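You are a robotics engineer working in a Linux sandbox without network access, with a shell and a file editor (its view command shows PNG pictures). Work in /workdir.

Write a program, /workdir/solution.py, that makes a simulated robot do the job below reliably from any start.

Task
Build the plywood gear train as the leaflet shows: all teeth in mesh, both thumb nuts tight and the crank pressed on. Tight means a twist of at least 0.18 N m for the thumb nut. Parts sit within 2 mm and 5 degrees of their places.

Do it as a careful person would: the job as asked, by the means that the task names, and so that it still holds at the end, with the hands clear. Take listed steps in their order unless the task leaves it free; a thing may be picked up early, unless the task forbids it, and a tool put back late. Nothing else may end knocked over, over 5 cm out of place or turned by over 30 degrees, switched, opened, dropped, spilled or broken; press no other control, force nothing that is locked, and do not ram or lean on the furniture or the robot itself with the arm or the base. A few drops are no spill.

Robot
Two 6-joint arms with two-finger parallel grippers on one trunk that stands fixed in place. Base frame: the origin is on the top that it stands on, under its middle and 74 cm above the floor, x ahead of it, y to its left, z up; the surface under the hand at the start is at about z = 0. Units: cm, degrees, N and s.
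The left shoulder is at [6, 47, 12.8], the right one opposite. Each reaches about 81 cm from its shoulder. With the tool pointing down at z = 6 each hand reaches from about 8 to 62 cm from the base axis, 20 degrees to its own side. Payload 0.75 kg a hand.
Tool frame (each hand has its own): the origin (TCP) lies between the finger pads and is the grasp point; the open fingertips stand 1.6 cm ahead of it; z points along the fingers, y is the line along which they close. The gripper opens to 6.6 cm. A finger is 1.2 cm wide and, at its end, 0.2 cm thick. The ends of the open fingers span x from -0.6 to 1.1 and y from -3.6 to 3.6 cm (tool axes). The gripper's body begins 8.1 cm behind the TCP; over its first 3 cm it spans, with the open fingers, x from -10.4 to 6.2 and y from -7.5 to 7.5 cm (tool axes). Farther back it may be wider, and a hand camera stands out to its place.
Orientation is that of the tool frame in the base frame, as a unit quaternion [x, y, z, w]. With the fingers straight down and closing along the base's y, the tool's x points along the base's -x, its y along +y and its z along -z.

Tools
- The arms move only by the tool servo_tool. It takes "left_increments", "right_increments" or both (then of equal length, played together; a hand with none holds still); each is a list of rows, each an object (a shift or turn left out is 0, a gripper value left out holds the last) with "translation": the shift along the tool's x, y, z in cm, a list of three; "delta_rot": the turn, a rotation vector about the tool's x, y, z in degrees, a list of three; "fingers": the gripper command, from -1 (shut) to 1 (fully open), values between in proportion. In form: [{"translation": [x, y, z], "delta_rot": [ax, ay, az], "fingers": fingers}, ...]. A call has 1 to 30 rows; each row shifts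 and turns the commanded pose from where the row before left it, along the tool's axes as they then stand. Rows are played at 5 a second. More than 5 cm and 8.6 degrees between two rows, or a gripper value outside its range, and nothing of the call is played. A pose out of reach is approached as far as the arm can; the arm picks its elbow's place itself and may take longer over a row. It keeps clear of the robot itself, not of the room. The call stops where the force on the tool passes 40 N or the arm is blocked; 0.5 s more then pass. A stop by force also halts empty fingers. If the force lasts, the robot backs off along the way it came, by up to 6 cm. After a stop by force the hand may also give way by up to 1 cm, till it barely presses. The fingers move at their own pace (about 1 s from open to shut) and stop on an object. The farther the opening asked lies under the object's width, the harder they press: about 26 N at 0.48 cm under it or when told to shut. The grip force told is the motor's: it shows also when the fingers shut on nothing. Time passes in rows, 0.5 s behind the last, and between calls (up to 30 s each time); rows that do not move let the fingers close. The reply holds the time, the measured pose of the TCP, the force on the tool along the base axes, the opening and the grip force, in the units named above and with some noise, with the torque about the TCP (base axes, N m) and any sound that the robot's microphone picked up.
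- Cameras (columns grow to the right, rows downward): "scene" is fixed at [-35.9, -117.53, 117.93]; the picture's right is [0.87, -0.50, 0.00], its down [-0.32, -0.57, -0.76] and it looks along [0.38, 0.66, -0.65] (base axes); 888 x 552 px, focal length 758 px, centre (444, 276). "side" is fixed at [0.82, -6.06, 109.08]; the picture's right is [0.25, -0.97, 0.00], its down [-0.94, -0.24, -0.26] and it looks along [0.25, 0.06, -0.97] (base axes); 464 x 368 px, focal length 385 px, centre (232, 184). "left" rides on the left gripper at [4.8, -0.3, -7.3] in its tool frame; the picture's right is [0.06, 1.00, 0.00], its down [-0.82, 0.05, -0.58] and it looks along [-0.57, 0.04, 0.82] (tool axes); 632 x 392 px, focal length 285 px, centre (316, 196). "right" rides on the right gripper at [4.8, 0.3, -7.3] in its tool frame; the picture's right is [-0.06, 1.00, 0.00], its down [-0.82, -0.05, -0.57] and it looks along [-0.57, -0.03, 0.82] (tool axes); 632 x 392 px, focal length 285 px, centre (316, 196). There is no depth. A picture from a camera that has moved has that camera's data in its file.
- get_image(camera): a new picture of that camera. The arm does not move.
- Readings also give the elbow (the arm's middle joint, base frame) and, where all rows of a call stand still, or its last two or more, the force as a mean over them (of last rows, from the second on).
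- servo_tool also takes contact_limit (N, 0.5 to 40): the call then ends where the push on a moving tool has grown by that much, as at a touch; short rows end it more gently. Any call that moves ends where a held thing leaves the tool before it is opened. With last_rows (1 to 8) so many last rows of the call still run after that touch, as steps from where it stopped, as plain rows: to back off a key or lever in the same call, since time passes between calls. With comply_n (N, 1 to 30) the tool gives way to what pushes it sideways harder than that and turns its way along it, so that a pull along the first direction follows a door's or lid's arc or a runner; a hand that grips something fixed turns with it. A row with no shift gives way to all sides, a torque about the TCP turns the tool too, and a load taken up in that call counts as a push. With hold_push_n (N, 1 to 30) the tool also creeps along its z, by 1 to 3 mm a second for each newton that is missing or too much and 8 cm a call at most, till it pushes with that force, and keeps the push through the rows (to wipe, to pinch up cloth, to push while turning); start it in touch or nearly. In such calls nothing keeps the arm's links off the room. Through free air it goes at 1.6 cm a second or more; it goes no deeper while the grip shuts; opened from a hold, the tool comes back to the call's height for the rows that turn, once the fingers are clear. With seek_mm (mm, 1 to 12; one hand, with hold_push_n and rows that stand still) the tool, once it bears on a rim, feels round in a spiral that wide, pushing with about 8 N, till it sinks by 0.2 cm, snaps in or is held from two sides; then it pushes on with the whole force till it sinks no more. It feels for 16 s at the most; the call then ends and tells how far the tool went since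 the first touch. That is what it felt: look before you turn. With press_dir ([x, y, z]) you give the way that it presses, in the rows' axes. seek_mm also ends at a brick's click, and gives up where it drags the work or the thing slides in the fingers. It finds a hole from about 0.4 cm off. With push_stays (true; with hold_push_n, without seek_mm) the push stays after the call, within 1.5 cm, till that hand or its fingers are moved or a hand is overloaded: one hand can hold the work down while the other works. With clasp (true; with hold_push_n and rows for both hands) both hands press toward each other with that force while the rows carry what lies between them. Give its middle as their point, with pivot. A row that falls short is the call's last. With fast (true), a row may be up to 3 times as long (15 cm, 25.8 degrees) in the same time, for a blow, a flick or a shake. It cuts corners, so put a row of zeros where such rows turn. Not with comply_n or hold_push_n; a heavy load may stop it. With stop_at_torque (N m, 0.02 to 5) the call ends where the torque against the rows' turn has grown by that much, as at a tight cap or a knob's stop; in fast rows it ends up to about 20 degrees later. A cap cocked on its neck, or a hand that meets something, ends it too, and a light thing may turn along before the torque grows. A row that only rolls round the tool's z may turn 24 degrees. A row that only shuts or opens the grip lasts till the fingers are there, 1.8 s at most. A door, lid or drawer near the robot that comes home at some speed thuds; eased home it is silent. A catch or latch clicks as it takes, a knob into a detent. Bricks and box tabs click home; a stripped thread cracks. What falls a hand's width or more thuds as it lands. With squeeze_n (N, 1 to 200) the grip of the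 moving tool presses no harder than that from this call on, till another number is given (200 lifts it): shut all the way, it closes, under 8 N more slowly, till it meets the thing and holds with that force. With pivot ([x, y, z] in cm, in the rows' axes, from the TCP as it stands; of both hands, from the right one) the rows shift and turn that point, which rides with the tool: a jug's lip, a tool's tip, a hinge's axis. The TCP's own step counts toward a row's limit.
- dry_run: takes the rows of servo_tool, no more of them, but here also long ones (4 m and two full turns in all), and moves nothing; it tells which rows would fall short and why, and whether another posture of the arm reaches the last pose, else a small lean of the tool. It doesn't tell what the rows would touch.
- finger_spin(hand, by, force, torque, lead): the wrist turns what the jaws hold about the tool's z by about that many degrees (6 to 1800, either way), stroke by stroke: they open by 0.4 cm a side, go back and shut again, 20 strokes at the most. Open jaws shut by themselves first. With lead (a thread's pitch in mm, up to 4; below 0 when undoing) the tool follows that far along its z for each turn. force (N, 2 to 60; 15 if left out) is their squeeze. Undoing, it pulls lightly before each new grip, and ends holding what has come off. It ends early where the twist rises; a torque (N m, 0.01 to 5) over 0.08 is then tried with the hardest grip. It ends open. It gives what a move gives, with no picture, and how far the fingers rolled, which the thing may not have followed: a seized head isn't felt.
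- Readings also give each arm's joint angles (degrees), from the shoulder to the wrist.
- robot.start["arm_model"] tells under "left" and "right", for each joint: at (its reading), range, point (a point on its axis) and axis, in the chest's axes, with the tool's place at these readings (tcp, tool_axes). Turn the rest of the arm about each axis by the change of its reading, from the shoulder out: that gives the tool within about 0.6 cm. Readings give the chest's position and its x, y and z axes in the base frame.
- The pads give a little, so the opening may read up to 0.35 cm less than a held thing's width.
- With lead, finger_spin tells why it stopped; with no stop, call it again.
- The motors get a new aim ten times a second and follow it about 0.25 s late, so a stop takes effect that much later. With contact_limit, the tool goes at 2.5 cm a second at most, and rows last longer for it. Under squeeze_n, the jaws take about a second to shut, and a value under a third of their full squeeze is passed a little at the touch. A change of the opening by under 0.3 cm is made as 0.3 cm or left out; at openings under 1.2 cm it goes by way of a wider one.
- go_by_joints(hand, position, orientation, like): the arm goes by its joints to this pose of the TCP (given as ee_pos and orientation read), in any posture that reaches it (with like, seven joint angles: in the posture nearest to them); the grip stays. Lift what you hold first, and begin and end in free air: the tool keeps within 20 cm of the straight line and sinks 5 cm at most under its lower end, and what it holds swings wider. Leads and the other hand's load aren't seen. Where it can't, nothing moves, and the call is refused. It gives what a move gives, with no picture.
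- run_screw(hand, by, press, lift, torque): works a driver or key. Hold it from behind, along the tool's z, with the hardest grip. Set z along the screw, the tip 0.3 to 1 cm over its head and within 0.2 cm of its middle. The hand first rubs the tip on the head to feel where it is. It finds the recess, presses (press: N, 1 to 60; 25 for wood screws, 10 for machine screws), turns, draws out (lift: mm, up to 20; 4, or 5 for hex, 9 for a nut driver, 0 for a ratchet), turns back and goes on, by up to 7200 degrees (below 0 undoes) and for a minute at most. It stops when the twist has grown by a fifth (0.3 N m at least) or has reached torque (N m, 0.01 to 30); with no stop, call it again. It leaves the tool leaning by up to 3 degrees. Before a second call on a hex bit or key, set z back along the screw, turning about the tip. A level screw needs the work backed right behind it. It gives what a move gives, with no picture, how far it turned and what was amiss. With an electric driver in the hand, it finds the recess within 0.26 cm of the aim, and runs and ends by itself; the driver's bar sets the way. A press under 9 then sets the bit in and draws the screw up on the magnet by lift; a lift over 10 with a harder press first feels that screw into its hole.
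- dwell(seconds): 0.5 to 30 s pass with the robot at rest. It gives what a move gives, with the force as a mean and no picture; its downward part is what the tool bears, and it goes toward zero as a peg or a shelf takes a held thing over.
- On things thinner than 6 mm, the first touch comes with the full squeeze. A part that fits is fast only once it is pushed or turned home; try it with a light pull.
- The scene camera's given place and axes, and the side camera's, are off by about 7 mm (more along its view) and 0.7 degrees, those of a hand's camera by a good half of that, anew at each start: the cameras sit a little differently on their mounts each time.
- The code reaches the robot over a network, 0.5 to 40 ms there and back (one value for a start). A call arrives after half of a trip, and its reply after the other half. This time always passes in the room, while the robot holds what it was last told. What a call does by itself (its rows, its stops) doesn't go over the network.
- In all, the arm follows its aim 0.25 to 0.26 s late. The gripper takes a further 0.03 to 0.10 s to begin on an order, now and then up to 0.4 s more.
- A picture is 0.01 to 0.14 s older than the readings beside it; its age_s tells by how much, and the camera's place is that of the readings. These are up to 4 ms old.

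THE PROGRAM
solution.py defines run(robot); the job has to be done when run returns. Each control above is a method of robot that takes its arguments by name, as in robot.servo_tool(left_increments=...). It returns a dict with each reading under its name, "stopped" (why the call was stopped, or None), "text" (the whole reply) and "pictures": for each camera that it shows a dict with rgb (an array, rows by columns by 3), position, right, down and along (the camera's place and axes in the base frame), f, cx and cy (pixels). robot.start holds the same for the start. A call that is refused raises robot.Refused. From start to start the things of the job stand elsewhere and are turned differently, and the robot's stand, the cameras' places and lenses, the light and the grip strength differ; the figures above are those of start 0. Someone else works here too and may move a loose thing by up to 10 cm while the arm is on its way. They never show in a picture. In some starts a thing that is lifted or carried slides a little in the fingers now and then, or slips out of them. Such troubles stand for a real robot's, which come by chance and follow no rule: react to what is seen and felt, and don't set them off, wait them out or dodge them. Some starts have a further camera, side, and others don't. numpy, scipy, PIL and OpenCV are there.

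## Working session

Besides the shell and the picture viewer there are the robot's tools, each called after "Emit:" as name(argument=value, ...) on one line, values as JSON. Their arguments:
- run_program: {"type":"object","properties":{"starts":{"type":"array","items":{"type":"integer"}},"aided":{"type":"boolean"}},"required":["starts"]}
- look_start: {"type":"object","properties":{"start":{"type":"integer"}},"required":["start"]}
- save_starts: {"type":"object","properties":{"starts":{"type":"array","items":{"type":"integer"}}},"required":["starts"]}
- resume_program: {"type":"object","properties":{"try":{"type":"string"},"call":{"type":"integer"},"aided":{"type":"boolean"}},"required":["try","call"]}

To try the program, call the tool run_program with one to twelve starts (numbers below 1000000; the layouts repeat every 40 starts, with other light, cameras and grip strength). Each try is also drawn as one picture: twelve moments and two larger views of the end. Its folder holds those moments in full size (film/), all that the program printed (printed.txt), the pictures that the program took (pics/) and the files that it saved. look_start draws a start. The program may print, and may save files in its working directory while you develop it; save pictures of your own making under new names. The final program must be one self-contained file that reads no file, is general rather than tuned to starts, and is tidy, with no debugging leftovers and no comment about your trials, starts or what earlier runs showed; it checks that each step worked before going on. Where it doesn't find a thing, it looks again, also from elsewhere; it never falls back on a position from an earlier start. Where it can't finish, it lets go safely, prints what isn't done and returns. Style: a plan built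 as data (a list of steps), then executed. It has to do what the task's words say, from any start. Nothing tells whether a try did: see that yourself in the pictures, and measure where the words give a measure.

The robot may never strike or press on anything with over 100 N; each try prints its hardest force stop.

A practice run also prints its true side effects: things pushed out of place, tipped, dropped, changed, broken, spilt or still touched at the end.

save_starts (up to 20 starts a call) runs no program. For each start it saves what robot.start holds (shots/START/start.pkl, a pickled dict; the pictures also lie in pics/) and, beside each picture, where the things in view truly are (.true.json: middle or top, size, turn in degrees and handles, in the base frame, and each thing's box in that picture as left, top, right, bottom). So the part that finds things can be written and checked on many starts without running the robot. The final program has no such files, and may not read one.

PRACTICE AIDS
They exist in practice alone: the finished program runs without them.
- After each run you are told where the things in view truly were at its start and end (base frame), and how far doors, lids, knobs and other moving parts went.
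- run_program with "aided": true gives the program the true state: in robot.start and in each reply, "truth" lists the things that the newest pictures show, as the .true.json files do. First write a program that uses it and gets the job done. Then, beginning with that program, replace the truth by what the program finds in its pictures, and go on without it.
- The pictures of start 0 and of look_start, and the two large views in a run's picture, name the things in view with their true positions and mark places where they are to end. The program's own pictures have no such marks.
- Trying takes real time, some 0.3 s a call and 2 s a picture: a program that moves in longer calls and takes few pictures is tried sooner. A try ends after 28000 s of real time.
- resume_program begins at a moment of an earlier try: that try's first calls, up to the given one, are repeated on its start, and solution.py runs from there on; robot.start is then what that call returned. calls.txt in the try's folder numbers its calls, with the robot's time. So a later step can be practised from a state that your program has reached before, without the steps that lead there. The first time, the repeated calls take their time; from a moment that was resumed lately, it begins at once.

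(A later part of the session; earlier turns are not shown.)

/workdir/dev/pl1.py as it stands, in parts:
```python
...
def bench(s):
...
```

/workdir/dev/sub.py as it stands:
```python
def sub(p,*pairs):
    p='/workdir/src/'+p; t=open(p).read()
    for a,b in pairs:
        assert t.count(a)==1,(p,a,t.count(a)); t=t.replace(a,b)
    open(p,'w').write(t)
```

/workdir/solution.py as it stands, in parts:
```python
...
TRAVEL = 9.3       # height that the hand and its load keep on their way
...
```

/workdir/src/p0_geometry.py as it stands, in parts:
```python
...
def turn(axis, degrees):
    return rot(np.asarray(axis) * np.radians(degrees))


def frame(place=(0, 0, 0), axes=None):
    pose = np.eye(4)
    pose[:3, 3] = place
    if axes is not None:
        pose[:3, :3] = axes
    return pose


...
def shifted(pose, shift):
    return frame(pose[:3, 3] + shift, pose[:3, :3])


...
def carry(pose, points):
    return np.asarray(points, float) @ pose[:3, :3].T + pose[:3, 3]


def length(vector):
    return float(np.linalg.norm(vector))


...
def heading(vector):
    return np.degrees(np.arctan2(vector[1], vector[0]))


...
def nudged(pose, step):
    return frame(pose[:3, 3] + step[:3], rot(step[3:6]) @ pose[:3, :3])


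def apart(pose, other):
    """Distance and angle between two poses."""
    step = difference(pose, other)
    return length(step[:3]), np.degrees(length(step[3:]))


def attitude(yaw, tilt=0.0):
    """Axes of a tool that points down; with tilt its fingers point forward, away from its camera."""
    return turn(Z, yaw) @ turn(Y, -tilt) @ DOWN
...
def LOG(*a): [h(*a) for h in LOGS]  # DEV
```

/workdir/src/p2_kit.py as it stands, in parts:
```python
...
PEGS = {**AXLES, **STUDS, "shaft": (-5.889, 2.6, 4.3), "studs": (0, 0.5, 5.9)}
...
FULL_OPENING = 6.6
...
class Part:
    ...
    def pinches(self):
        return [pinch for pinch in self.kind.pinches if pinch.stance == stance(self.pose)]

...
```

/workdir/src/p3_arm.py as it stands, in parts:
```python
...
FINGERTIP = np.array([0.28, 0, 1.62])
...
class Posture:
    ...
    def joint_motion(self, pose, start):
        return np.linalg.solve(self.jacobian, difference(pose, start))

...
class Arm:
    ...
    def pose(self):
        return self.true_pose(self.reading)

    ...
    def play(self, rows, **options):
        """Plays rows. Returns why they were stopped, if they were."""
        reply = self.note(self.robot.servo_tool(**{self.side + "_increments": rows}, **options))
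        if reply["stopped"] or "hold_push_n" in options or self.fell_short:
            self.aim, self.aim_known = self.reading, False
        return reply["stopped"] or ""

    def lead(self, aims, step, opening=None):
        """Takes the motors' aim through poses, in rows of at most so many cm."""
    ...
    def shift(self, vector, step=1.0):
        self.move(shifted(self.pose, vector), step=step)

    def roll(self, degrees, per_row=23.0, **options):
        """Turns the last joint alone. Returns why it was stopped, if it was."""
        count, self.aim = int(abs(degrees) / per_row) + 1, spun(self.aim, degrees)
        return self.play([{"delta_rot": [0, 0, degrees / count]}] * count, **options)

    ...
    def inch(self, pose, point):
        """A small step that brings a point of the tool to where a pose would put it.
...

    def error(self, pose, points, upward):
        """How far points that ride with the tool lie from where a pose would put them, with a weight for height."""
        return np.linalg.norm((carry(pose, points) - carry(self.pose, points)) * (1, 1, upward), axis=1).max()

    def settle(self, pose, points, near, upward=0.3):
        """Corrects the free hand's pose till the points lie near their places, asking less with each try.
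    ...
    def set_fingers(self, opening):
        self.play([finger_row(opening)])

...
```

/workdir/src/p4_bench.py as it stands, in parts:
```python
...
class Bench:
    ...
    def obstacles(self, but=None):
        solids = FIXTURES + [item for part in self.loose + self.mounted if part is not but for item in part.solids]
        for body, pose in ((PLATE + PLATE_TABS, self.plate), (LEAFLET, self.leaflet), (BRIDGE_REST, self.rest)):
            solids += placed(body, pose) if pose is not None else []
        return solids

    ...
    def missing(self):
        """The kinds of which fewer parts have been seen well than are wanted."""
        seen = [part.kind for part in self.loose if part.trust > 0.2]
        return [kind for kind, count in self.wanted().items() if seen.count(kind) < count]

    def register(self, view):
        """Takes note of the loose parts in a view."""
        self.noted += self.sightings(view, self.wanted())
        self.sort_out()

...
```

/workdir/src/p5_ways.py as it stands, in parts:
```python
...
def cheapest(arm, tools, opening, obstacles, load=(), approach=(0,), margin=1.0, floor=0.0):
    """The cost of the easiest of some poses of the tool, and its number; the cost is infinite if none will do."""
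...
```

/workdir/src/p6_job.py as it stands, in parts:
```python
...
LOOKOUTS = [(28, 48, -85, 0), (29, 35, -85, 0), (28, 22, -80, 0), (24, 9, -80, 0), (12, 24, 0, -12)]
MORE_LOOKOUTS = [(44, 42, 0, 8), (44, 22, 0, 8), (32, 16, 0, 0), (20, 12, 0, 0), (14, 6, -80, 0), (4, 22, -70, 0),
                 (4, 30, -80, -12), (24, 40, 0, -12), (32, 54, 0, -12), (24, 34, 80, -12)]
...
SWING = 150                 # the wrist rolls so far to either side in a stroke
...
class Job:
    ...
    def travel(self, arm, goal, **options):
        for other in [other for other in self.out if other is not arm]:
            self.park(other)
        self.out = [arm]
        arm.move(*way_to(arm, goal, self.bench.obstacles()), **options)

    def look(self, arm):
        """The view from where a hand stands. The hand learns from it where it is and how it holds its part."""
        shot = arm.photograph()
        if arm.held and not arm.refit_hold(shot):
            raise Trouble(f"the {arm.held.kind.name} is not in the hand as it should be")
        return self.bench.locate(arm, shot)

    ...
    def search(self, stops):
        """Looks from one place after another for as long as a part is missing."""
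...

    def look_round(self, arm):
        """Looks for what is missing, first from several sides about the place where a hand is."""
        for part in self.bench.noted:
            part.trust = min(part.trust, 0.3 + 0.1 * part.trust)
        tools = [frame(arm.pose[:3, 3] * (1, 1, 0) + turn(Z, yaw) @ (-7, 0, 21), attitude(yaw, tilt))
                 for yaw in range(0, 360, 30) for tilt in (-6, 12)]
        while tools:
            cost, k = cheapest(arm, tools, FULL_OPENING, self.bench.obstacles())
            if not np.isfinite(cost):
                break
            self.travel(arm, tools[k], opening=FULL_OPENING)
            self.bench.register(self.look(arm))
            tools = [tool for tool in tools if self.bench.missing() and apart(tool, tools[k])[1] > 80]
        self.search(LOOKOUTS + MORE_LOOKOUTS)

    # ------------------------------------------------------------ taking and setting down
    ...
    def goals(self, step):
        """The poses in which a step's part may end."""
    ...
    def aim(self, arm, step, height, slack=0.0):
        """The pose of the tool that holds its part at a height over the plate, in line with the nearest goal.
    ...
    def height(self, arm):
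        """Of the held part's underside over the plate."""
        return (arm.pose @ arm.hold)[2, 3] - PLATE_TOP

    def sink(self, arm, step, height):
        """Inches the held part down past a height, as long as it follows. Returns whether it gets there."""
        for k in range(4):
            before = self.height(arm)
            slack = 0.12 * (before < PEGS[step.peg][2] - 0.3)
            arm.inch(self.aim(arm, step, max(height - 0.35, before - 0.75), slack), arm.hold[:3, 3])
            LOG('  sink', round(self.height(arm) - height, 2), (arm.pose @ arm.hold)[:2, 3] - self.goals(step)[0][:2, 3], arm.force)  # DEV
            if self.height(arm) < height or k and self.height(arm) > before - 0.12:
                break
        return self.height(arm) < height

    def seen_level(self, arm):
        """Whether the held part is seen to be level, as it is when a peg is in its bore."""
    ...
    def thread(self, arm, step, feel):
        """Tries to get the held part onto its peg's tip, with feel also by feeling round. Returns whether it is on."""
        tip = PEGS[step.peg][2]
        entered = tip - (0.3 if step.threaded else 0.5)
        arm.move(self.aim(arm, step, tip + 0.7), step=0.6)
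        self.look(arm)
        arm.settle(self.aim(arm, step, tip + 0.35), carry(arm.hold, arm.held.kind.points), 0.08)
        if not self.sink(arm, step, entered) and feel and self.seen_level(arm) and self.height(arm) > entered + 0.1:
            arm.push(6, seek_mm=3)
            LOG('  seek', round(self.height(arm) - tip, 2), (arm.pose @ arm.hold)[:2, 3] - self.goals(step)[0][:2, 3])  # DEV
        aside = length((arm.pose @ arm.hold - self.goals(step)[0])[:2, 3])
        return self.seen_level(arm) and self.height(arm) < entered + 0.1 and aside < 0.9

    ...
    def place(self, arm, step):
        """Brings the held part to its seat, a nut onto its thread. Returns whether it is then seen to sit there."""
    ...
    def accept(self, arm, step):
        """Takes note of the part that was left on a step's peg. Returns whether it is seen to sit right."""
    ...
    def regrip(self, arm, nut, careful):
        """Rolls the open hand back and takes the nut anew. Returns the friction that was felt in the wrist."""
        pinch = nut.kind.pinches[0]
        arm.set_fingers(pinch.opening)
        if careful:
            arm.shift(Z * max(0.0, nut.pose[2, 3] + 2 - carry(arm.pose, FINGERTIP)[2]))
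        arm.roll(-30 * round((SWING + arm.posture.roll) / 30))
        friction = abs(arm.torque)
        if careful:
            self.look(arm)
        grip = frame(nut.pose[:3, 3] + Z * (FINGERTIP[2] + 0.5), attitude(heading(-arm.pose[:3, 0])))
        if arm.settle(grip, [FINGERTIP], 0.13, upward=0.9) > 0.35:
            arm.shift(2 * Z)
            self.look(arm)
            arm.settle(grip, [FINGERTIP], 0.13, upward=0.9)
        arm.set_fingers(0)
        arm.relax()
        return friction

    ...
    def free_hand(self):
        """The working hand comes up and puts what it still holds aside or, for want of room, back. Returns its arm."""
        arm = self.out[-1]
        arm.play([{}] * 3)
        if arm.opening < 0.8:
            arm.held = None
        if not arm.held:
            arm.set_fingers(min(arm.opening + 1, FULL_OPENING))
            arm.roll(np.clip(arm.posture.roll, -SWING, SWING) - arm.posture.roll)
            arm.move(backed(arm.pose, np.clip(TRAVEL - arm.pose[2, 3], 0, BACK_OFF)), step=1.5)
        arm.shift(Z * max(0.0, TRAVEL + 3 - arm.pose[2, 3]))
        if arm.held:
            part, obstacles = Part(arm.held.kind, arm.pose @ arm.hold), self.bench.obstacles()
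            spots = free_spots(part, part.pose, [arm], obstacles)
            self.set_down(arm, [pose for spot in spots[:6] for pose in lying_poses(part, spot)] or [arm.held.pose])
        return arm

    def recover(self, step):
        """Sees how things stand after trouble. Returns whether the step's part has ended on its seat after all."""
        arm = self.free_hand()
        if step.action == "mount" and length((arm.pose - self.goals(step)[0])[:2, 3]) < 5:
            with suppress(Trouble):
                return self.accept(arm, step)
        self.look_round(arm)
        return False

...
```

```bash
cd /workdir; cat src/p5_ways.py; cat src/build.py
```

```text
from p4_bench import *

# ---------------------------------------------------------------- choosing grips and ways

TRAVEL = 9.3       # height that the hand and its load keep on their way
BACK_OFF = 6.0     # from so far behind its grip the hand looks at a part
TABLE = [block((-100, 200), (-200, 200), (-50, -0.1))]
TILTS = (0, 10, 20, 30, 40, 47, -12, -22, -30)
LEANS = {1: 0, 0: 19, -1: 100}  # by a part's stance: how far from upright it may be let go to come down better


def clearance(poses, points, obstacles):
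    """For each pose of the tool, the least room between points that ride with it and the obstacles, up to 9 cm."""
    cloud = np.vstack([carry(pose, points) for pose in poses])
    low, high, room = cloud.min(0), cloud.max(0), np.full(len(cloud), 9.0)
    for solid, pose in obstacles:
        if np.maximum(low - pose[:3, 3], pose[:3, 3] - high)[:2].max() < solid.radius + 9:
            room = np.minimum(room, solid.room(carry(inv(pose), cloud)))
    return room.reshape(len(poses), -1).min(1)


def raised(tool, points):
    """The tool's pose at the height for travelling."""
    return shifted(tool, Z * max(0.0, TRAVEL - carry(tool, points)[:, 2].min()))


def backed(tool, distance):
    return tool @ frame((0, 0, -distance))


def grips(part, pinch, tilt):
    """Poses of the tool that hold a part as it lies."""
    level = replace(part, pose=inv(part.lean) @ part.pose)
    place, (low, high) = carry(level.pose, pinch.at), pinch.heights
    base = part.lean @ frame((*place[:2], level.floor), turn(Z, heading(level.pose[:3, 0 if pinch.stance else 2])))
    low = low if part.floor > 0.85 else max(low, 0.12)
    depth, (cosine, sine, _) = min(0.65, (high - low) / 2), np.abs(radial(np.radians(tilt)))
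    pad = np.array([pinch.across, 0, FINGERTIP[2] - depth])
    point = Z * (low + depth * cosine + 0.49 * sine)
    return [base @ frame(point - attitude(yaw, tilt) @ pad, attitude(yaw, tilt)) for yaw in pinch.yaws]


def cheapest(arm, tools, opening, obstacles, load=(), approach=(0,), margin=1.0, floor=0.0):
    """The cost of the easiest of some poses of the tool, and its number; the cost is infinite if none will do."""
    hand, costs = hand_points(opening), np.full(len(tools), np.inf)
    points = np.vstack([hand, *load])
    for k, tool in enumerate(tools):
        posture = Posture(arm.shoulder, tool)
        if posture.possible(margin) and all(Posture(arm.shoulder, raised(backed(tool, back), points)).possible(margin)
                                            for back in {0, approach[-1]}):
            failures = sum(np.exp(-length(np.divide(apart(tool, other), (3, 40))) ** 2) for other in arm.shunned)
            costs[k] = ((posture.roll / 110) ** 2 + (posture.twist / 50) ** 2 + angle_between(tool[:3, 2], -Z) / 20
                        + max(0, posture.span - 52) / 5 + apart(tool, arm.reading)[1] / 150 + 3 * failures)
    chosen = np.flatnonzero(np.isfinite(costs))
    if len(chosen):
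        poses = [backed(tools[k], back) for k in chosen for back in approach]
        room = clearance(poses, hand, obstacles + placed(TABLE, frame(floor * Z)) + BODY_ROOM)
        room = room.reshape(len(chosen), -1).min(1)
        costs[chosen] += np.where(room < 0.6 * margin - 0.3, np.inf, 6 * np.maximum(0, 1.2 - room))
    return costs.min(), int(costs.argmin())


@dataclass
class Transfer:
    """How one arm brings a part to one of some goals."""
    arm: Arm
    part: Part
    pinch: Pinch
    tilt: float = 0.0
    cost: float = 0.0
    hold: np.ndarray = None
    goals: list = None
    goal: np.ndarray = None  # the easiest of them

    def grip(self, obstacles, margin=0.0):
        """The cost of the best grip on the part where it now lies, and that grip."""
        tools, floor = grips(self.part, self.pinch, self.tilt), min(self.part.floor, 0)
        cost, k = cheapest(self.arm, tools, self.pinch.opening, obstacles, (), (0, 3, BACK_OFF), margin, floor)
        return cost + self.pinch.cost, tools[k]


def transfers(arms, part, obstacles, tilts, margin=1.0):
    """The ways to take a part, the easiest first."""
    options = []
    for arm, pinch, tilt in product(arms, part.pinches, tilts):
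        cost, tool = Transfer(arm, part, pinch, tilt).grip(obstacles, margin)
        if np.isfinite(cost):
            options.append(Transfer(arm, part, pinch, tilt, cost, part.hold_in(tool, pinch)))
    return sorted(options, key=lambda option: option.cost)


def best_transfer(options, goals, obstacles):
    """The easiest of the ways to take a part that also gets it to a goal, or None."""
    best = None
    for option in options:
        if best and option.cost > best.cost:
            break
        tools, load = [goal @ inv(option.hold) for goal in goals], carry(option.hold, option.part.kind.points)
        cost, k = cheapest(option.arm, tools, option.pinch.opening, obstacles, [load])
        if option.cost + cost < (best.cost if best else np.inf):
            best = replace(option, cost=option.cost + cost, goals=goals, goal=goals[k])
    return best


def steep(options):
    """Of the ways to take a part, those from which the hand can turn it as far as it is to be righted."""
    return [option for option in options if angle_between(option.hold[:3, 2], -Z) < LEANS[option.pinch.stance] + 51]


def poses_at(spot, kind, attitudes, step):
    """Poses in which a part touches the table at a spot, facing this way or that."""
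    return [frame(spot - Z * (kind.points @ axes[2]).min(), turn(Z, spin) @ axes)
            for spin in range(0, 360, step) for axes in attitudes]


def righted_poses(part, spot):
    """Poses in which a part may be let go at a spot to stand, or, if it is upside down, to stay on its side."""
    lean = LEANS[stance(part.pose)]
    return poses_at(spot, part.kind, [turn(X, angle) for angle in {-lean, lean}], 15)


def lying_poses(part, spot):
    """Poses in which a part lies at a spot as it lies now."""
    return poses_at(spot, part.kind, [levelled(part.pose)[:3, :3]], 30)


def free_spots(part, goal, arms, obstacles):
    """Free places on the table, those first that suit the arm nearest to the part and the one nearest to its goal."""
    spots = np.array([(x, y, 0) for x in range(8, 58, 3) for y in range(-42, 43, 3)], float)
    room = clearance(list(map(frame, spots)), [0.1 * Z], obstacles) - part.kind.radius
    users = [min(arms, key=lambda arm: length(arm.shoulder - pose[:3, 3])) for pose in (part.pose, goal)]
    costs = np.linalg.norm(spots - goal[:3, 3], axis=1) / 8 - (0 if part.upright else room / 2)
    for arm in users:
        costs += np.maximum(0, np.abs(np.linalg.norm(spots - arm.shoulder, axis=1) - 40) - 8) ** 2 / 8
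    return [spots[k] for k in np.argsort(costs) if room[k] > 2.5]


def plan_transfer(arms, part, goals, tilts, obstacles):
    """The next transfer of a part: to a goal, or to a free spot from which it gets there more easily. Or None."""
    def onward(pose, allowed):
        moved = Part(part.kind, levelled(pose))
        return transfers(arms, replace(moved, pose=shifted(moved.pose, -Z * moved.floor)), obstacles, allowed)

    def righting(spot):
        """Transfers that leave the part standing at a spot, each with the cost of the whole way."""
        poses, found = righted_poses(part, spot), []
        for targets in [[pose] for pose in poses] if part.kind.period == 360 else [poses]:
            first = best_transfer(steep(options), targets, obstacles)
            second = first and best_transfer(onward(first.goal, tilts), goals, obstacles)
            if second or first and not part.upright:
                found.append((first.cost + (second.cost if second else 10), first))
        return found

    def relaying(spot):
        """Likewise, transfers that lay a fallen part where it can be righted."""
        found = []
        for pose in lying_poses(part, spot):
            first = best_transfer(options, [pose], obstacles)
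            second = first and steep(onward(pose, (40, -30)))
            if second:
                found.append((first.cost + 2 * second[0].cost, first))
        return found

    options = transfers(arms, part, obstacles, TILTS) or transfers(arms, part, obstacles, TILTS, 0.2)
    direct = best_transfer([option for option in options if part.upright and option.tilt in tilts], goals, obstacles)
    if direct and (direct.cost < 5 or part.kind.name == "bridge"):
        return direct
    spots = free_spots(part, goals[0], arms, obstacles)
    plans = [(direct.cost - 4, direct)] if direct else []
    plans += sum(islice(filter(None, map(righting, spots[:60] if part.upright else spots[:160:2])), 4), [])
    if not plans and not part.upright:
        plans = sum(islice(filter(None, map(relaying, spots[:120:3])), 5), [])
    return min(plans, key=lambda plan: plan[0])[1] if plans else None


def way_to(arm, goal, obstacles):
    """Poses that lead a hand and its load to a goal: up, across, and down."""
    points = np.vstack([hand_points(FULL_OPENING)] + ([carry(arm.hold, arm.held.kind.points)] if arm.held else []))
    tall = [(solid, pose) for solid, pose in obstacles + BODY_ROOM if solid.span[1] > 8]
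    ends = [raised(pose, points) for pose in (arm.pose, goal)]
    enough, ways = min(2.5, clearance(ends, points, tall).min() - 0.2), []
    for pull, lift in ((0, 0), (0, 4), (6, 0), (6, 5), (12, 5), (-6, 5), (12, 12), (18, 8)):
        vias = [arm.from_polar(arm.polar(end) + (0, -pull, lift, 0, 0, 0)) for end in ends] if pull or lift else []
        way = [ends[0], *vias, ends[1]]
        poses = [pose for start, end in zip(way, way[1:]) for pose in arm.route(start, end)]
        room = min(clearance(poses, points, tall).min(), enough)
        room -= 3 * (not all(Posture(arm.shoulder, pose).possible(0.3) for pose in poses[2:-2]))
        room -= max(0, TRAVEL - 0.8 - min(carry(pose, points)[:, 2].min() for pose in poses))
        ways.append((room, way))
        if room >= enough:
            break
    way = [arm.pose] + max(ways, key=lambda item: item[0])[1] + [goal]
    return [pose for before, pose in zip(way, way[1:-1]) if max(apart(before, pose)) > 0.3] + [goal]
import sys,re
args=sys.argv[1:]; final='final' in args
files=[a for a in args if a.endswith('.py')]
import glob,os
os.chdir('/workdir/src')
base=sorted(f for f in glob.glob('p[0-8]_*.py'))
out=[]
for f in base+files+([] if final else ['hooks.py']):
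    t=open(f).read()
    t=re.sub(r'^from p\d_\w+ import \*\n\n?','',t,flags=re.M)
    if final: t=''.join(l for l in t.splitlines(True) if '# DEV' not in l)
    out.append(t.strip('\n'))
open('/workdir/solution.py','w').write('\n\n\n'.join(out)+'\n')
print(sum(t.count('\n') for t in out),'lines')
```

```bash
cd /workdir; cat dev/ns.py; cat dev/sub.py; cat dev/sm.py; df -h /workdir | tail -1
```

```text
"""ns.py regex: entries onto pegs: last settle, first sinks in radial/tangential terms"""
import glob,re,sys,numpy as np,pickle
V=lambda s:np.array([float(x) for x in s.split()])
rows=[]
for d in sorted(glob.glob('/workdir/runs/0[345][01348]_start*')):
    try: L=open(d+'/dbg.txt').read().splitlines(); log=pickle.load(open(d+'/log.pkl','rb'))
    except Exception: continue
    step=None; settle=None; cur=None
    for l in L:
        m=re.match(r'\[(\d+) \d+s\] +(.*)',l)
        if not m: continue
        c,t=int(m[1]),m[2]
        if t.startswith('STATE'): step=t.split(' ',2)[2] if ' place ' in t else None; att=0; cur=None; done=False
        if not step or not re.search(sys.argv[1],step): continue
        if t.startswith('settle'): settle=V(re.search(r'\[(.*)\]',t)[1])
        if t.startswith('sink') and not done:
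            a=re.findall(r'\[(.*?)\]',t); h=float(t.split()[1])
            if cur is None:
                side='left' if 'left_increments' in log[c][1] else 'right'
                p=np.array(log[c][2][side+'_ee_pos'][:2])-(6,47 if side=='left' else -47); u=p/np.linalg.norm(p)
                M=np.array([u,[-u[1],u[0]]]); M[1]*=1 if side=='left' else -1
                cur=dict(run=d[-12:],c=c,att=att,side=side[0],M=M,settle=M@settle[:2],z=settle[2],sinks=[],R=np.linalg.norm(p),ok=True); rows.append(cur)
            cur['sinks'].append((h,*(cur['M']@V(a[0])),V(a[1])[2]))
        if t.startswith('level') and cur is not None and not done:
            tilt,h=map(float,t.split()[1:3]); cur['ok']=tilt<6 and cur['sinks'][-1][0]<0.1; done=True
        if t.startswith('RETRY'): att+=1; cur=None; done=False
np.set_printoptions(precision=2,suppress=True,linewidth=200)
for ok in (True,False):
    R=[r for r in rows if r['ok']==ok]
    if not R: continue
    S=np.array([r['settle'] for r in R]); F=np.array([r['sinks'][0] for r in R]); E=np.array([r['sinks'][-1] for r in R])
    print(ok,len(R),'settle',S.mean(0),S.std(0),'first',F.mean(0),F.std(0),'last',E.mean(0),E.std(0))
if len(sys.argv)>2:
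  for r in rows:
    if not r['ok']: print(r['run'],r['c'],r['att'],r['side'],round(r['R']),r['settle'],round(r['z'],2),np.array(r['sinks'][0]))
def sub(p,*pairs):
    p='/workdir/src/'+p; t=open(p).read()
    for a,b in pairs:
        assert t.count(a)==1,(p,a,t.count(a)); t=t.replace(a,b)
    open(p,'w').write(t)
"""sm.py RUN: one line per start"""
import sys,glob,re
for d in sorted(glob.glob(f'/workdir/runs/{sys.argv[1]}_start*')):
    out=[]
    for l in open(d+'/dbg.txt'):
        m=re.match(r'\[(\d+) \d+s\] +(.*)',l)
        if not m: continue
        c,t=m.groups()
        if t.startswith('twisted'): out.append('tw'+t.split()[1][1:])
        elif 'snap' in t and t.startswith('HEARD'): out.append('snap')
        elif t.startswith('HEARD'): out.append(c+':'+t[16:-2])
        elif t.startswith('RETRY'): out.append(c+':R-'+t.split('the ')[1].replace(' on ',''))
        elif t.startswith(('TROUBLE','REACH','REFUSED')): out.append(c+':['+t.replace('TROUBLE the ','')[-58:]+']')
        elif t.startswith('seek'): out.append(c+':seek')
    print(d.split('start')[-1],' '.join(out))
/dev/vda        252G  4.6G   77G   6% /
```

```bash
cd /workdir/dev; python - <<'E'
from sub import sub
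sub('p3_arm.py',
('''    def error(self, pose, points, upward):''','''    def swing(self, depth):
        """The motion of the tool when the shoulder alone lowers it by a depth."""
        column = self.posture.jacobian[:, 1]
        return column * depth / -column[2]

    def dip(self, depth):
        """Lowers the hand by the shoulder alone: it swerves when several joints set off at once."""
        posture = self.posture
        slack = posture.play[1] - posture.joint_motion(self.aim, self.reading)[1]
        self.lead([nudged(self.aim, self.swing(depth) + slack * posture.jacobian[:, 1])], 0.4)

    def error(self, pose, points, upward):'''))
sub('p6_job.py',
('''        arm.settle(self.aim(arm, step, tip + 0.35), carry(arm.hold, arm.held.kind.points), 0.08)
''','''        arm.settle(nudged(self.aim(arm, step, tip), arm.swing(-0.35)), carry(arm.hold, arm.held.kind.points), 0.08)
        arm.dip(self.height(arm) - entered + 0.2)
        LOG('  sink', round(self.height(arm) - entered, 2), (arm.pose @ arm.hold)[:2, 3] - self.goals(step)[0][:2, 3], arm.force, 'dip')  # DEV
'''),
('''        for k in range(4):
            before = self.height(arm)
            slack = 0.12 * (before < PEGS[step.peg][2] - 0.3)
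            arm.inch(self.aim(arm, step, max(height - 0.35, before - 0.75), slack), arm.hold[:3, 3])
            LOG('  sink', round(self.height(arm) - height, 2), (arm.pose @ arm.hold)[:2, 3] - self.goals(step)[0][:2, 3], arm.force)  # DEV
            if self.height(arm) < height or k and self.height(arm) > before - 0.12:
                break
''','''        for k in range(4):
            before = self.height(arm)
            if before < height:
                break
            slack = 0.12 * (before < PEGS[step.peg][2] - 0.3)
            arm.inch(self.aim(arm, step, max(height - 0.35, before - 0.75), slack), arm.hold[:3, 3])
            LOG('  sink', round(self.height(arm) - height, 2), (arm.pose @ arm.hold)[:2, 3] - self.goals(step)[0][:2, 3], arm.force)  # DEV
            if k and self.height(arm) > before - 0.12:
                break
'''),
('''    def look_round(self, arm):
        """Looks for what is missing, first from several sides about the place where a hand is."""
        for part in self.bench.noted:
            part.trust = min(part.trust, 0.3 + 0.1 * part.trust)
        tools = [frame(arm.pose[:3, 3] * (1, 1, 0) + turn(Z, yaw) @ (-7, 0, 21), attitude(yaw, tilt))
                 for yaw in range(0, 360, 30) for tilt in (-6, 12)]
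        while tools:
            cost, k = cheapest(arm, tools, FULL_OPENING, self.bench.obstacles())
            if not np.isfinite(cost):
                break
            self.travel(arm, tools[k], opening=FULL_OPENING)
            self.bench.register(self.look(arm))
            tools = [tool for tool in tools if self.bench.missing() and apart(tool, tools[k])[1] > 80]
        self.search(LOOKOUTS + MORE_LOOKOUTS)
''','''    def circle(self, arm, place, offset):
        """Takes a hand to an offset from a place on one side after another, the easiest first."""
        tools = [frame(place[:3, 3] * (1, 1, 0) + turn(Z, yaw) @ offset, attitude(yaw, tilt))
                 for yaw in range(0, 360, 30) for tilt in (-6, 12)]
        while tools:
            cost, k = cheapest(arm, tools, FULL_OPENING, self.bench.obstacles())
            if not np.isfinite(cost):
                return
            self.travel(arm, tools[k], opening=FULL_OPENING)
            yield
            tools = [tool for tool in tools if apart(tool, tools[k])[1] > 80]

    def look_round(self, arm):
        """Looks for what is missing, first from several sides about the place where a hand is."""
        for part in self.bench.noted:
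            part.trust = min(part.trust, 0.3 + 0.1 * part.trust)
        for _ in self.circle(arm, arm.pose, (-7, 0, 21)):
            self.bench.register(self.look(arm))
            if not self.bench.missing():
                return
        self.search(LOOKOUTS + MORE_LOOKOUTS)
'''),
('''        arm = self.free_hand()
        if step.action == "mount" and length((arm.pose - self.goals(step)[0])[:2, 3]) < 5:
            with suppress(Trouble):
                return self.accept(arm, step)
        self.look_round(arm)
''','''        arm, seat = self.free_hand(), self.goals(step)[0]
        if step.action == "mount" and length((arm.pose - seat)[:2, 3]) < 8:
            for _ in islice(self.circle(arm, seat, (-1, 0, 12)), 2):
                with suppress(Trouble):
                    return self.accept(arm, step)
        self.look_round(arm)
'''),
('''        pinch = nut.kind.pinches[0]
        arm.set_fingers(pinch.opening)
        if careful:
            arm.shift(Z * max(0.0, nut.pose[2, 3] + 2 - carry(arm.pose, FINGERTIP)[2]))
        arm.roll(-30 * round((SWING + arm.posture.roll) / 30))
        friction = abs(arm.torque)
        if careful:
            self.look(arm)
        grip = frame(nut.pose[:3, 3] + Z * (FINGERTIP[2] + 0.5), attitude(heading(-arm.pose[:3, 0])))
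        if arm.settle(grip, [FINGERTIP], 0.13, upward=0.9) > 0.35:
            arm.shift(2 * Z)
            self.look(arm)
            arm.settle(grip, [FINGERTIP], 0.13, upward=0.9)
''','''        def rise():
            arm.shift(Z * max(0.0, nut.pose[2, 3] + 2.2 - carry(arm.pose, FINGERTIP)[2]))

        arm.set_fingers(nut.kind.pinches[0].opening)
        if careful:
            rise()
        arm.roll(-30 * round((SWING + arm.posture.roll) / 30))
        friction = abs(arm.torque)
        grip = frame(nut.pose[:3, 3] + Z * (FINGERTIP[2] + 0.5), attitude(heading(-arm.pose[:3, 0])))
        for from_above in (careful, True):
            if from_above:
                self.look(arm)
                arm.settle(shifted(grip, 1.5 * Z), [FINGERTIP], 0.3)
            if arm.settle(grip, [FINGERTIP], 0.13, upward=0.9) < 0.35:
                break
            rise()
'''))
E
sed -i 's#0\[345\]\[01348\]_start\*#0[345][01348]_start*#' ns.py; grep -n "def attitude" -A6 ../src/p0_geometry.py ../src/p2_kit.py; grep -n "def nudged" -A6 ../src/p0_geometry.py; cat ../src/x_drop.py; cat ../src/hooks.py
```

```text
../src/p0_geometry.py:124:def attitude(yaw, tilt=0.0):
../src/p0_geometry.py-125-    """Axes of a tool that points down; with tilt its fingers point forward, away from its camera."""
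../src/p0_geometry.py-126-    return turn(Z, yaw) @ turn(Y, -tilt) @ DOWN
../src/p0_geometry.py-127-HOOK = []  # DEV
../src/p0_geometry.py-128-def DEBUG(*a): [h(*a) for h in HOOK]  # DEV
../src/p0_geometry.py-129-LOGS = []  # DEV
../src/p0_geometry.py-130-def LOG(*a): [h(*a) for h in LOGS]  # DEV
114:def nudged(pose, step):
115-    return frame(pose[:3, 3] + step[:3], rot(step[3:6]) @ pose[:3, :3])
116-
117-
118-def apart(pose, other):
119-    """Distance and angle between two poses."""
120-    step = difference(pose, other)
PLAN[:] = [PLAN[k] for k in (0, 1, 2, 3, 4, 5, 6, 9, 13)]
PLAN[7] = replace(PLAN[7], peg='right stud')
_take, _perform, _todo = Job.take, Job.perform, [0]
def _perform2(self, step):
    _todo[0] = 1
    try: _perform(self, step)
    except Trouble as t:
        LOG('GAVE UP', step, t); print('gave up', step, t)
        self.free_hand(); self.bench.mounted.append(Part(KINDS[step.part], self.goals(step)[0]))
def _take2(self, transfer):
    ok = _take(self, transfer)
    if ok and _todo[0]:
        _todo[0] = 0; arm = transfer.arm; rng = np.random.default_rng(int(abs(arm.reading[0, 3]) * 1000))
        flat = 'gear' in transfer.part.kind.name
        for _ in range(50):
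            lean = rng.uniform(-30, 30) if flat else rng.choice([-1, 1]) * rng.uniform(15, 40)
            T = shifted(arm.pose, np.r_[rng.normal(0, 0.7, 2), rng.uniform(4, 8)]) @ frame(axes=turn(Y, lean))
            if np.isfinite(cheapest(arm, [T], 4, self.bench.obstacles())[0]): break
        else: T = shifted(arm.pose, 5 * Z)
        arm.move(shifted(arm.pose, 3 * Z), T); LOG('DROP', transfer.part.kind.name, round(lean), T[:3, 3])
        arm.set_fingers(arm.opening + 1); arm.set_fingers(0)
        raise Trouble('dropped')
    return ok
Job.take, Job.perform = _take2, _perform2
# DEV hooks
import pickle as _pickle, time as _time, traceback as _tb
_plain_run = run
class _Logged:
    def __init__(s, robot):
        s.r, s.start, s.Refused, s.log = robot, robot.start, robot.Refused, [('start', {}, _strip(robot.start))]
        s.t, s.ov, s.lines = 0, {}, []
    def __getattr__(s, name):
        def call(**kw):
            try: reply = getattr(s.r, name)(**kw)
            except s.r.Refused as e:
                s.log.append((name, kw, {'refused': str(e)})); LOG('REFUSED', name, e); raise
            s.log.append((name, kw, _strip(reply))); s.t = reply.get('time_s', s.t)
            odd = {k: v for k, v in reply.items() if not k.startswith(('left', 'right', 'chest', 'text', 'pict', 'stopp', 'time', 'truth', 'taken', 'stops so', 'the '))}
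            odd.pop('taken', 0); odd.pop('stops so far', 0)
            if odd: LOG('HEARD', odd)
            if 'out of reach' in reply['text']: LOG('REACH', reply['text'].split('out of reach')[1][38:130])
            if reply.get('stopped'): LOG('STOPPED', name, reply['stopped'])
            return reply
        return call
def _strip(reply):
    return {k: ({c: {a: b for a, b in p.items() if a != 'rgb'} for c, p in v.items()} if k == 'pictures' else v) for k, v in reply.items()}
def _log(*a):
    _ROBOT.lines.append(f'[{len(_ROBOT.log) - 1} {_ROBOT.t:.0f}s] ' + ' '.join(str(x) for x in a))
def _mark(tag, view, fit, kind):
    if tag not in ('sight', 'plate0') and hasattr(fit, 'debug'):
        _ROBOT.ov.setdefault(len(_ROBOT.log) - 1, []).append((tag, np.float32(fit.debug[0]), fit.debug[1]))
def run(robot):
    global _ROBOT
    np.set_printoptions(precision=2, suppress=True, linewidth=200)
    _ROBOT = _Logged(robot); LOGS[:] = [_log]; HOOK[:] = [_mark]
    try: _plain_run(_ROBOT)
    except Exception: LOG(_tb.format_exc()); print(_tb.format_exc()[-400:])
    finally:
        print(sum('TROUBLE' in l for l in _ROBOT.lines), 'troubles')
        LOG('END cpu', round(_time.process_time()))
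        _pickle.dump(_ROBOT.log, open('log.pkl', 'wb')); _pickle.dump(_ROBOT.ov, open('ov.pkl', 'wb'))
        open('dbg.txt', 'w').write('\n'.join(_ROBOT.lines) + '\n')
_states = {}
def _dump(job, label):
    P = lambda p: (p.kind.name, p.pose, p.trust)
    b = job.bench
    _states[len(_ROBOT.log) - 1 + _BASE[0]] = _pickle.dumps(dict(label=label, stirred=[k.name for k in b.stirred], plate=b.plate, leaflet=b.leaflet, rest=b.rest, loose=[P(p) for p in b.loose], noted=[P(p) for p in b.noted if p not in b.loose], mounted=[P(p) for p in b.mounted],
        out=[a.side for a in job.out], arms=[dict(mis=dict(a.misreading.__dict__), mount=a.mount, white=a.white, aim=a.aim, hold=a.hold, held=a.held and P(a.held)) for a in job.arms]))
    _pickle.dump(_states, open('states.pkl', 'wb')); LOG('STATE', len(_ROBOT.log) - 1 + _BASE[0], label)
_BASE = [0]
def _wrap(name):
    plain = getattr(Job, name)
    def method(job, *a):
        if job.bench.plate is not None: _dump(job, f'{name} {a[-1]}')
        return plain(job, *a)
    setattr(Job, name, method)
for _n in ('mount', 'place', 'tighten', 'press'):
    if hasattr(Job, _n): _wrap(_n)
def resumed(robot, folder, call):
    s = _pickle.loads(_pickle.load(open(f'/workdir/runs/{folder}/states.pkl', 'rb'))[call]); _BASE[0] = call
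    robot.start = {**robot.dwell(seconds=0.5), 'pictures': _pickle.load(open('/workdir/shots/0/start.pkl', 'rb'))['pictures']}
    job = Job(robot); b = job.bench; P = lambda p: Part(KINDS[p[0]], *p[1:])
    b.plate, b.leaflet, b.rest, b.loose, b.mounted = s['plate'], s['leaflet'], s['rest'], [P(p) for p in s['loose']], [P(p) for p in s['mounted']]
    b.noted = b.loose + [P(p) for p in s.get('noted', [])]
    b.stirred = {KINDS[n] for n in s.get('stirred', [])}
    job.out = [a for a in job.arms if a.side in s['out']]
    for a, d in zip(job.arms, s['arms']):
        a.misreading.__dict__.update(d['mis']); a.mount, a.white, a.aim, a.hold, a.held = d['mount'], d['white'], d['aim'], d['hold'], d['held'] and P(d['held'])
    return job
```

```bash
cd /workdir/dev; python - <<'E'
from sub import sub
sub('p3_arm.py',
('''    def roll(self, degrees,''','''    def rise_to(self, height):
        if self.pose[2, 3] < height - 0.2:
            self.shift(Z * (height - self.pose[2, 3]))

    def roll(self, degrees,'''))
sub('p6_job.py',
('''        def rise():
            arm.shift(Z * max(0.0, nut.pose[2, 3] + 2.2 - carry(arm.pose, FINGERTIP)[2]))

        arm.set_fingers(nut.kind.pinches[0].opening)
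        if careful:
            rise()
''','''        middle = nut.pose[:3, 3] + Z * (FINGERTIP[2] + 0.5)
        arm.set_fingers(nut.kind.pinches[0].opening)
        if careful:
            arm.rise_to(middle[2] + 1.6)
'''),
('''        grip = frame(nut.pose[:3, 3] + Z * (FINGERTIP[2] + 0.5), attitude(heading(-arm.pose[:3, 0])))
        for from_above in (careful, True):
            if from_above:
                self.look(arm)
                arm.settle(shifted(grip, 1.5 * Z), [FINGERTIP], 0.3)
            if arm.settle(grip, [FINGERTIP], 0.13, upward=0.9) < 0.35:
                break
            rise()
''','''        grip = frame(middle, attitude(heading(-arm.pose[:3, 0])))
        for from_above in (careful, True):
            if from_above:
                arm.rise_to(middle[2] + 1.6)
                self.look(arm)
                arm.settle(shifted(grip, 1.5 * Z), [FINGERTIP], 0.3)
            if arm.settle(grip, [FINGERTIP], 0.13, upward=0.9) < 0.35:
                break
'''),
('''        arm.shift(Z * max(0.0, TRAVEL + 3 - arm.pose[2, 3]))
''','''        arm.rise_to(TRAVEL + 3)
'''))
E
cd ..; python src/build.py; python -m pyflakes solution.py 2>&1 | head; cd dev; python ns.py 'spacer'; python ns.py 'nut'; python ns.py 'bridge'; python ns.py 'gear|pillar|crank'; cp -r ../src ../src_bak_052
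```

```text
2034 lines
python3.13: No module named pyflakes
True 170 settle [-0. -0.] [0.05 0.04] first [ 0.19  0.03 -0.    3.09] [0.21 0.07 0.05 1.38] last [-0.32  0.03  0.    3.56] [0.17 0.04 0.02 1.44]
False 20 settle [-0.01  0.01] [0.05 0.03] first [ 0.44  0.14 -0.01  3.72] [0.14 0.15 0.07 2.07] last [ 0.33  0.26 -0.03  8.56] [0.14 0.14 0.07 2.96]
True 160 settle [-0.   -0.01] [0.05 0.04] first [0.01 0.   0.   4.42] [0.14 0.04 0.03 2.98] last [-0.1  -0.01  0.    6.68] [0.05 0.03 0.03 3.71]
False 9 settle [-0.   -0.02] [0.05 0.06] first [0.33 0.13 0.01 7.84] [0.05 0.05 0.05 3.23] last [ 0.14  0.19 -0.02 12.1 ] [0.14 0.12 0.06 1.45]
True 86 settle [0.01 0.01] [0.04 0.05] first [ 0.2  -0.01  0.    3.72] [0.19 0.05 0.05 1.56] last [-0.33 -0.02  0.01  3.85] [0.16 0.05 0.05 2.06]
False 28 settle [-0.01 -0.  ] [0.05 0.05] first [ 0.47  0.1  -0.01  7.18] [0.05 0.11 0.05 3.08] last [ 0.45  0.12 -0.01 13.6 ] [0.04 0.13 0.05 3.03]
True 574 settle [0. 0.] [0.05 0.05] first [0.19 0.02 0.   3.1 ] [0.19 0.07 0.05 1.29] last [-0.32  0.02  0.    3.19] [0.16 0.05 0.03 1.2 ]
False 14 settle [0.01 0.  ] [0.09 0.03] first [ 0.47  0.13 -0.01  3.56] [0.24 0.22 0.07 2.05] last [0.26 0.14 0.02 7.3 ] [0.37 0.23 0.07 4.26]
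```

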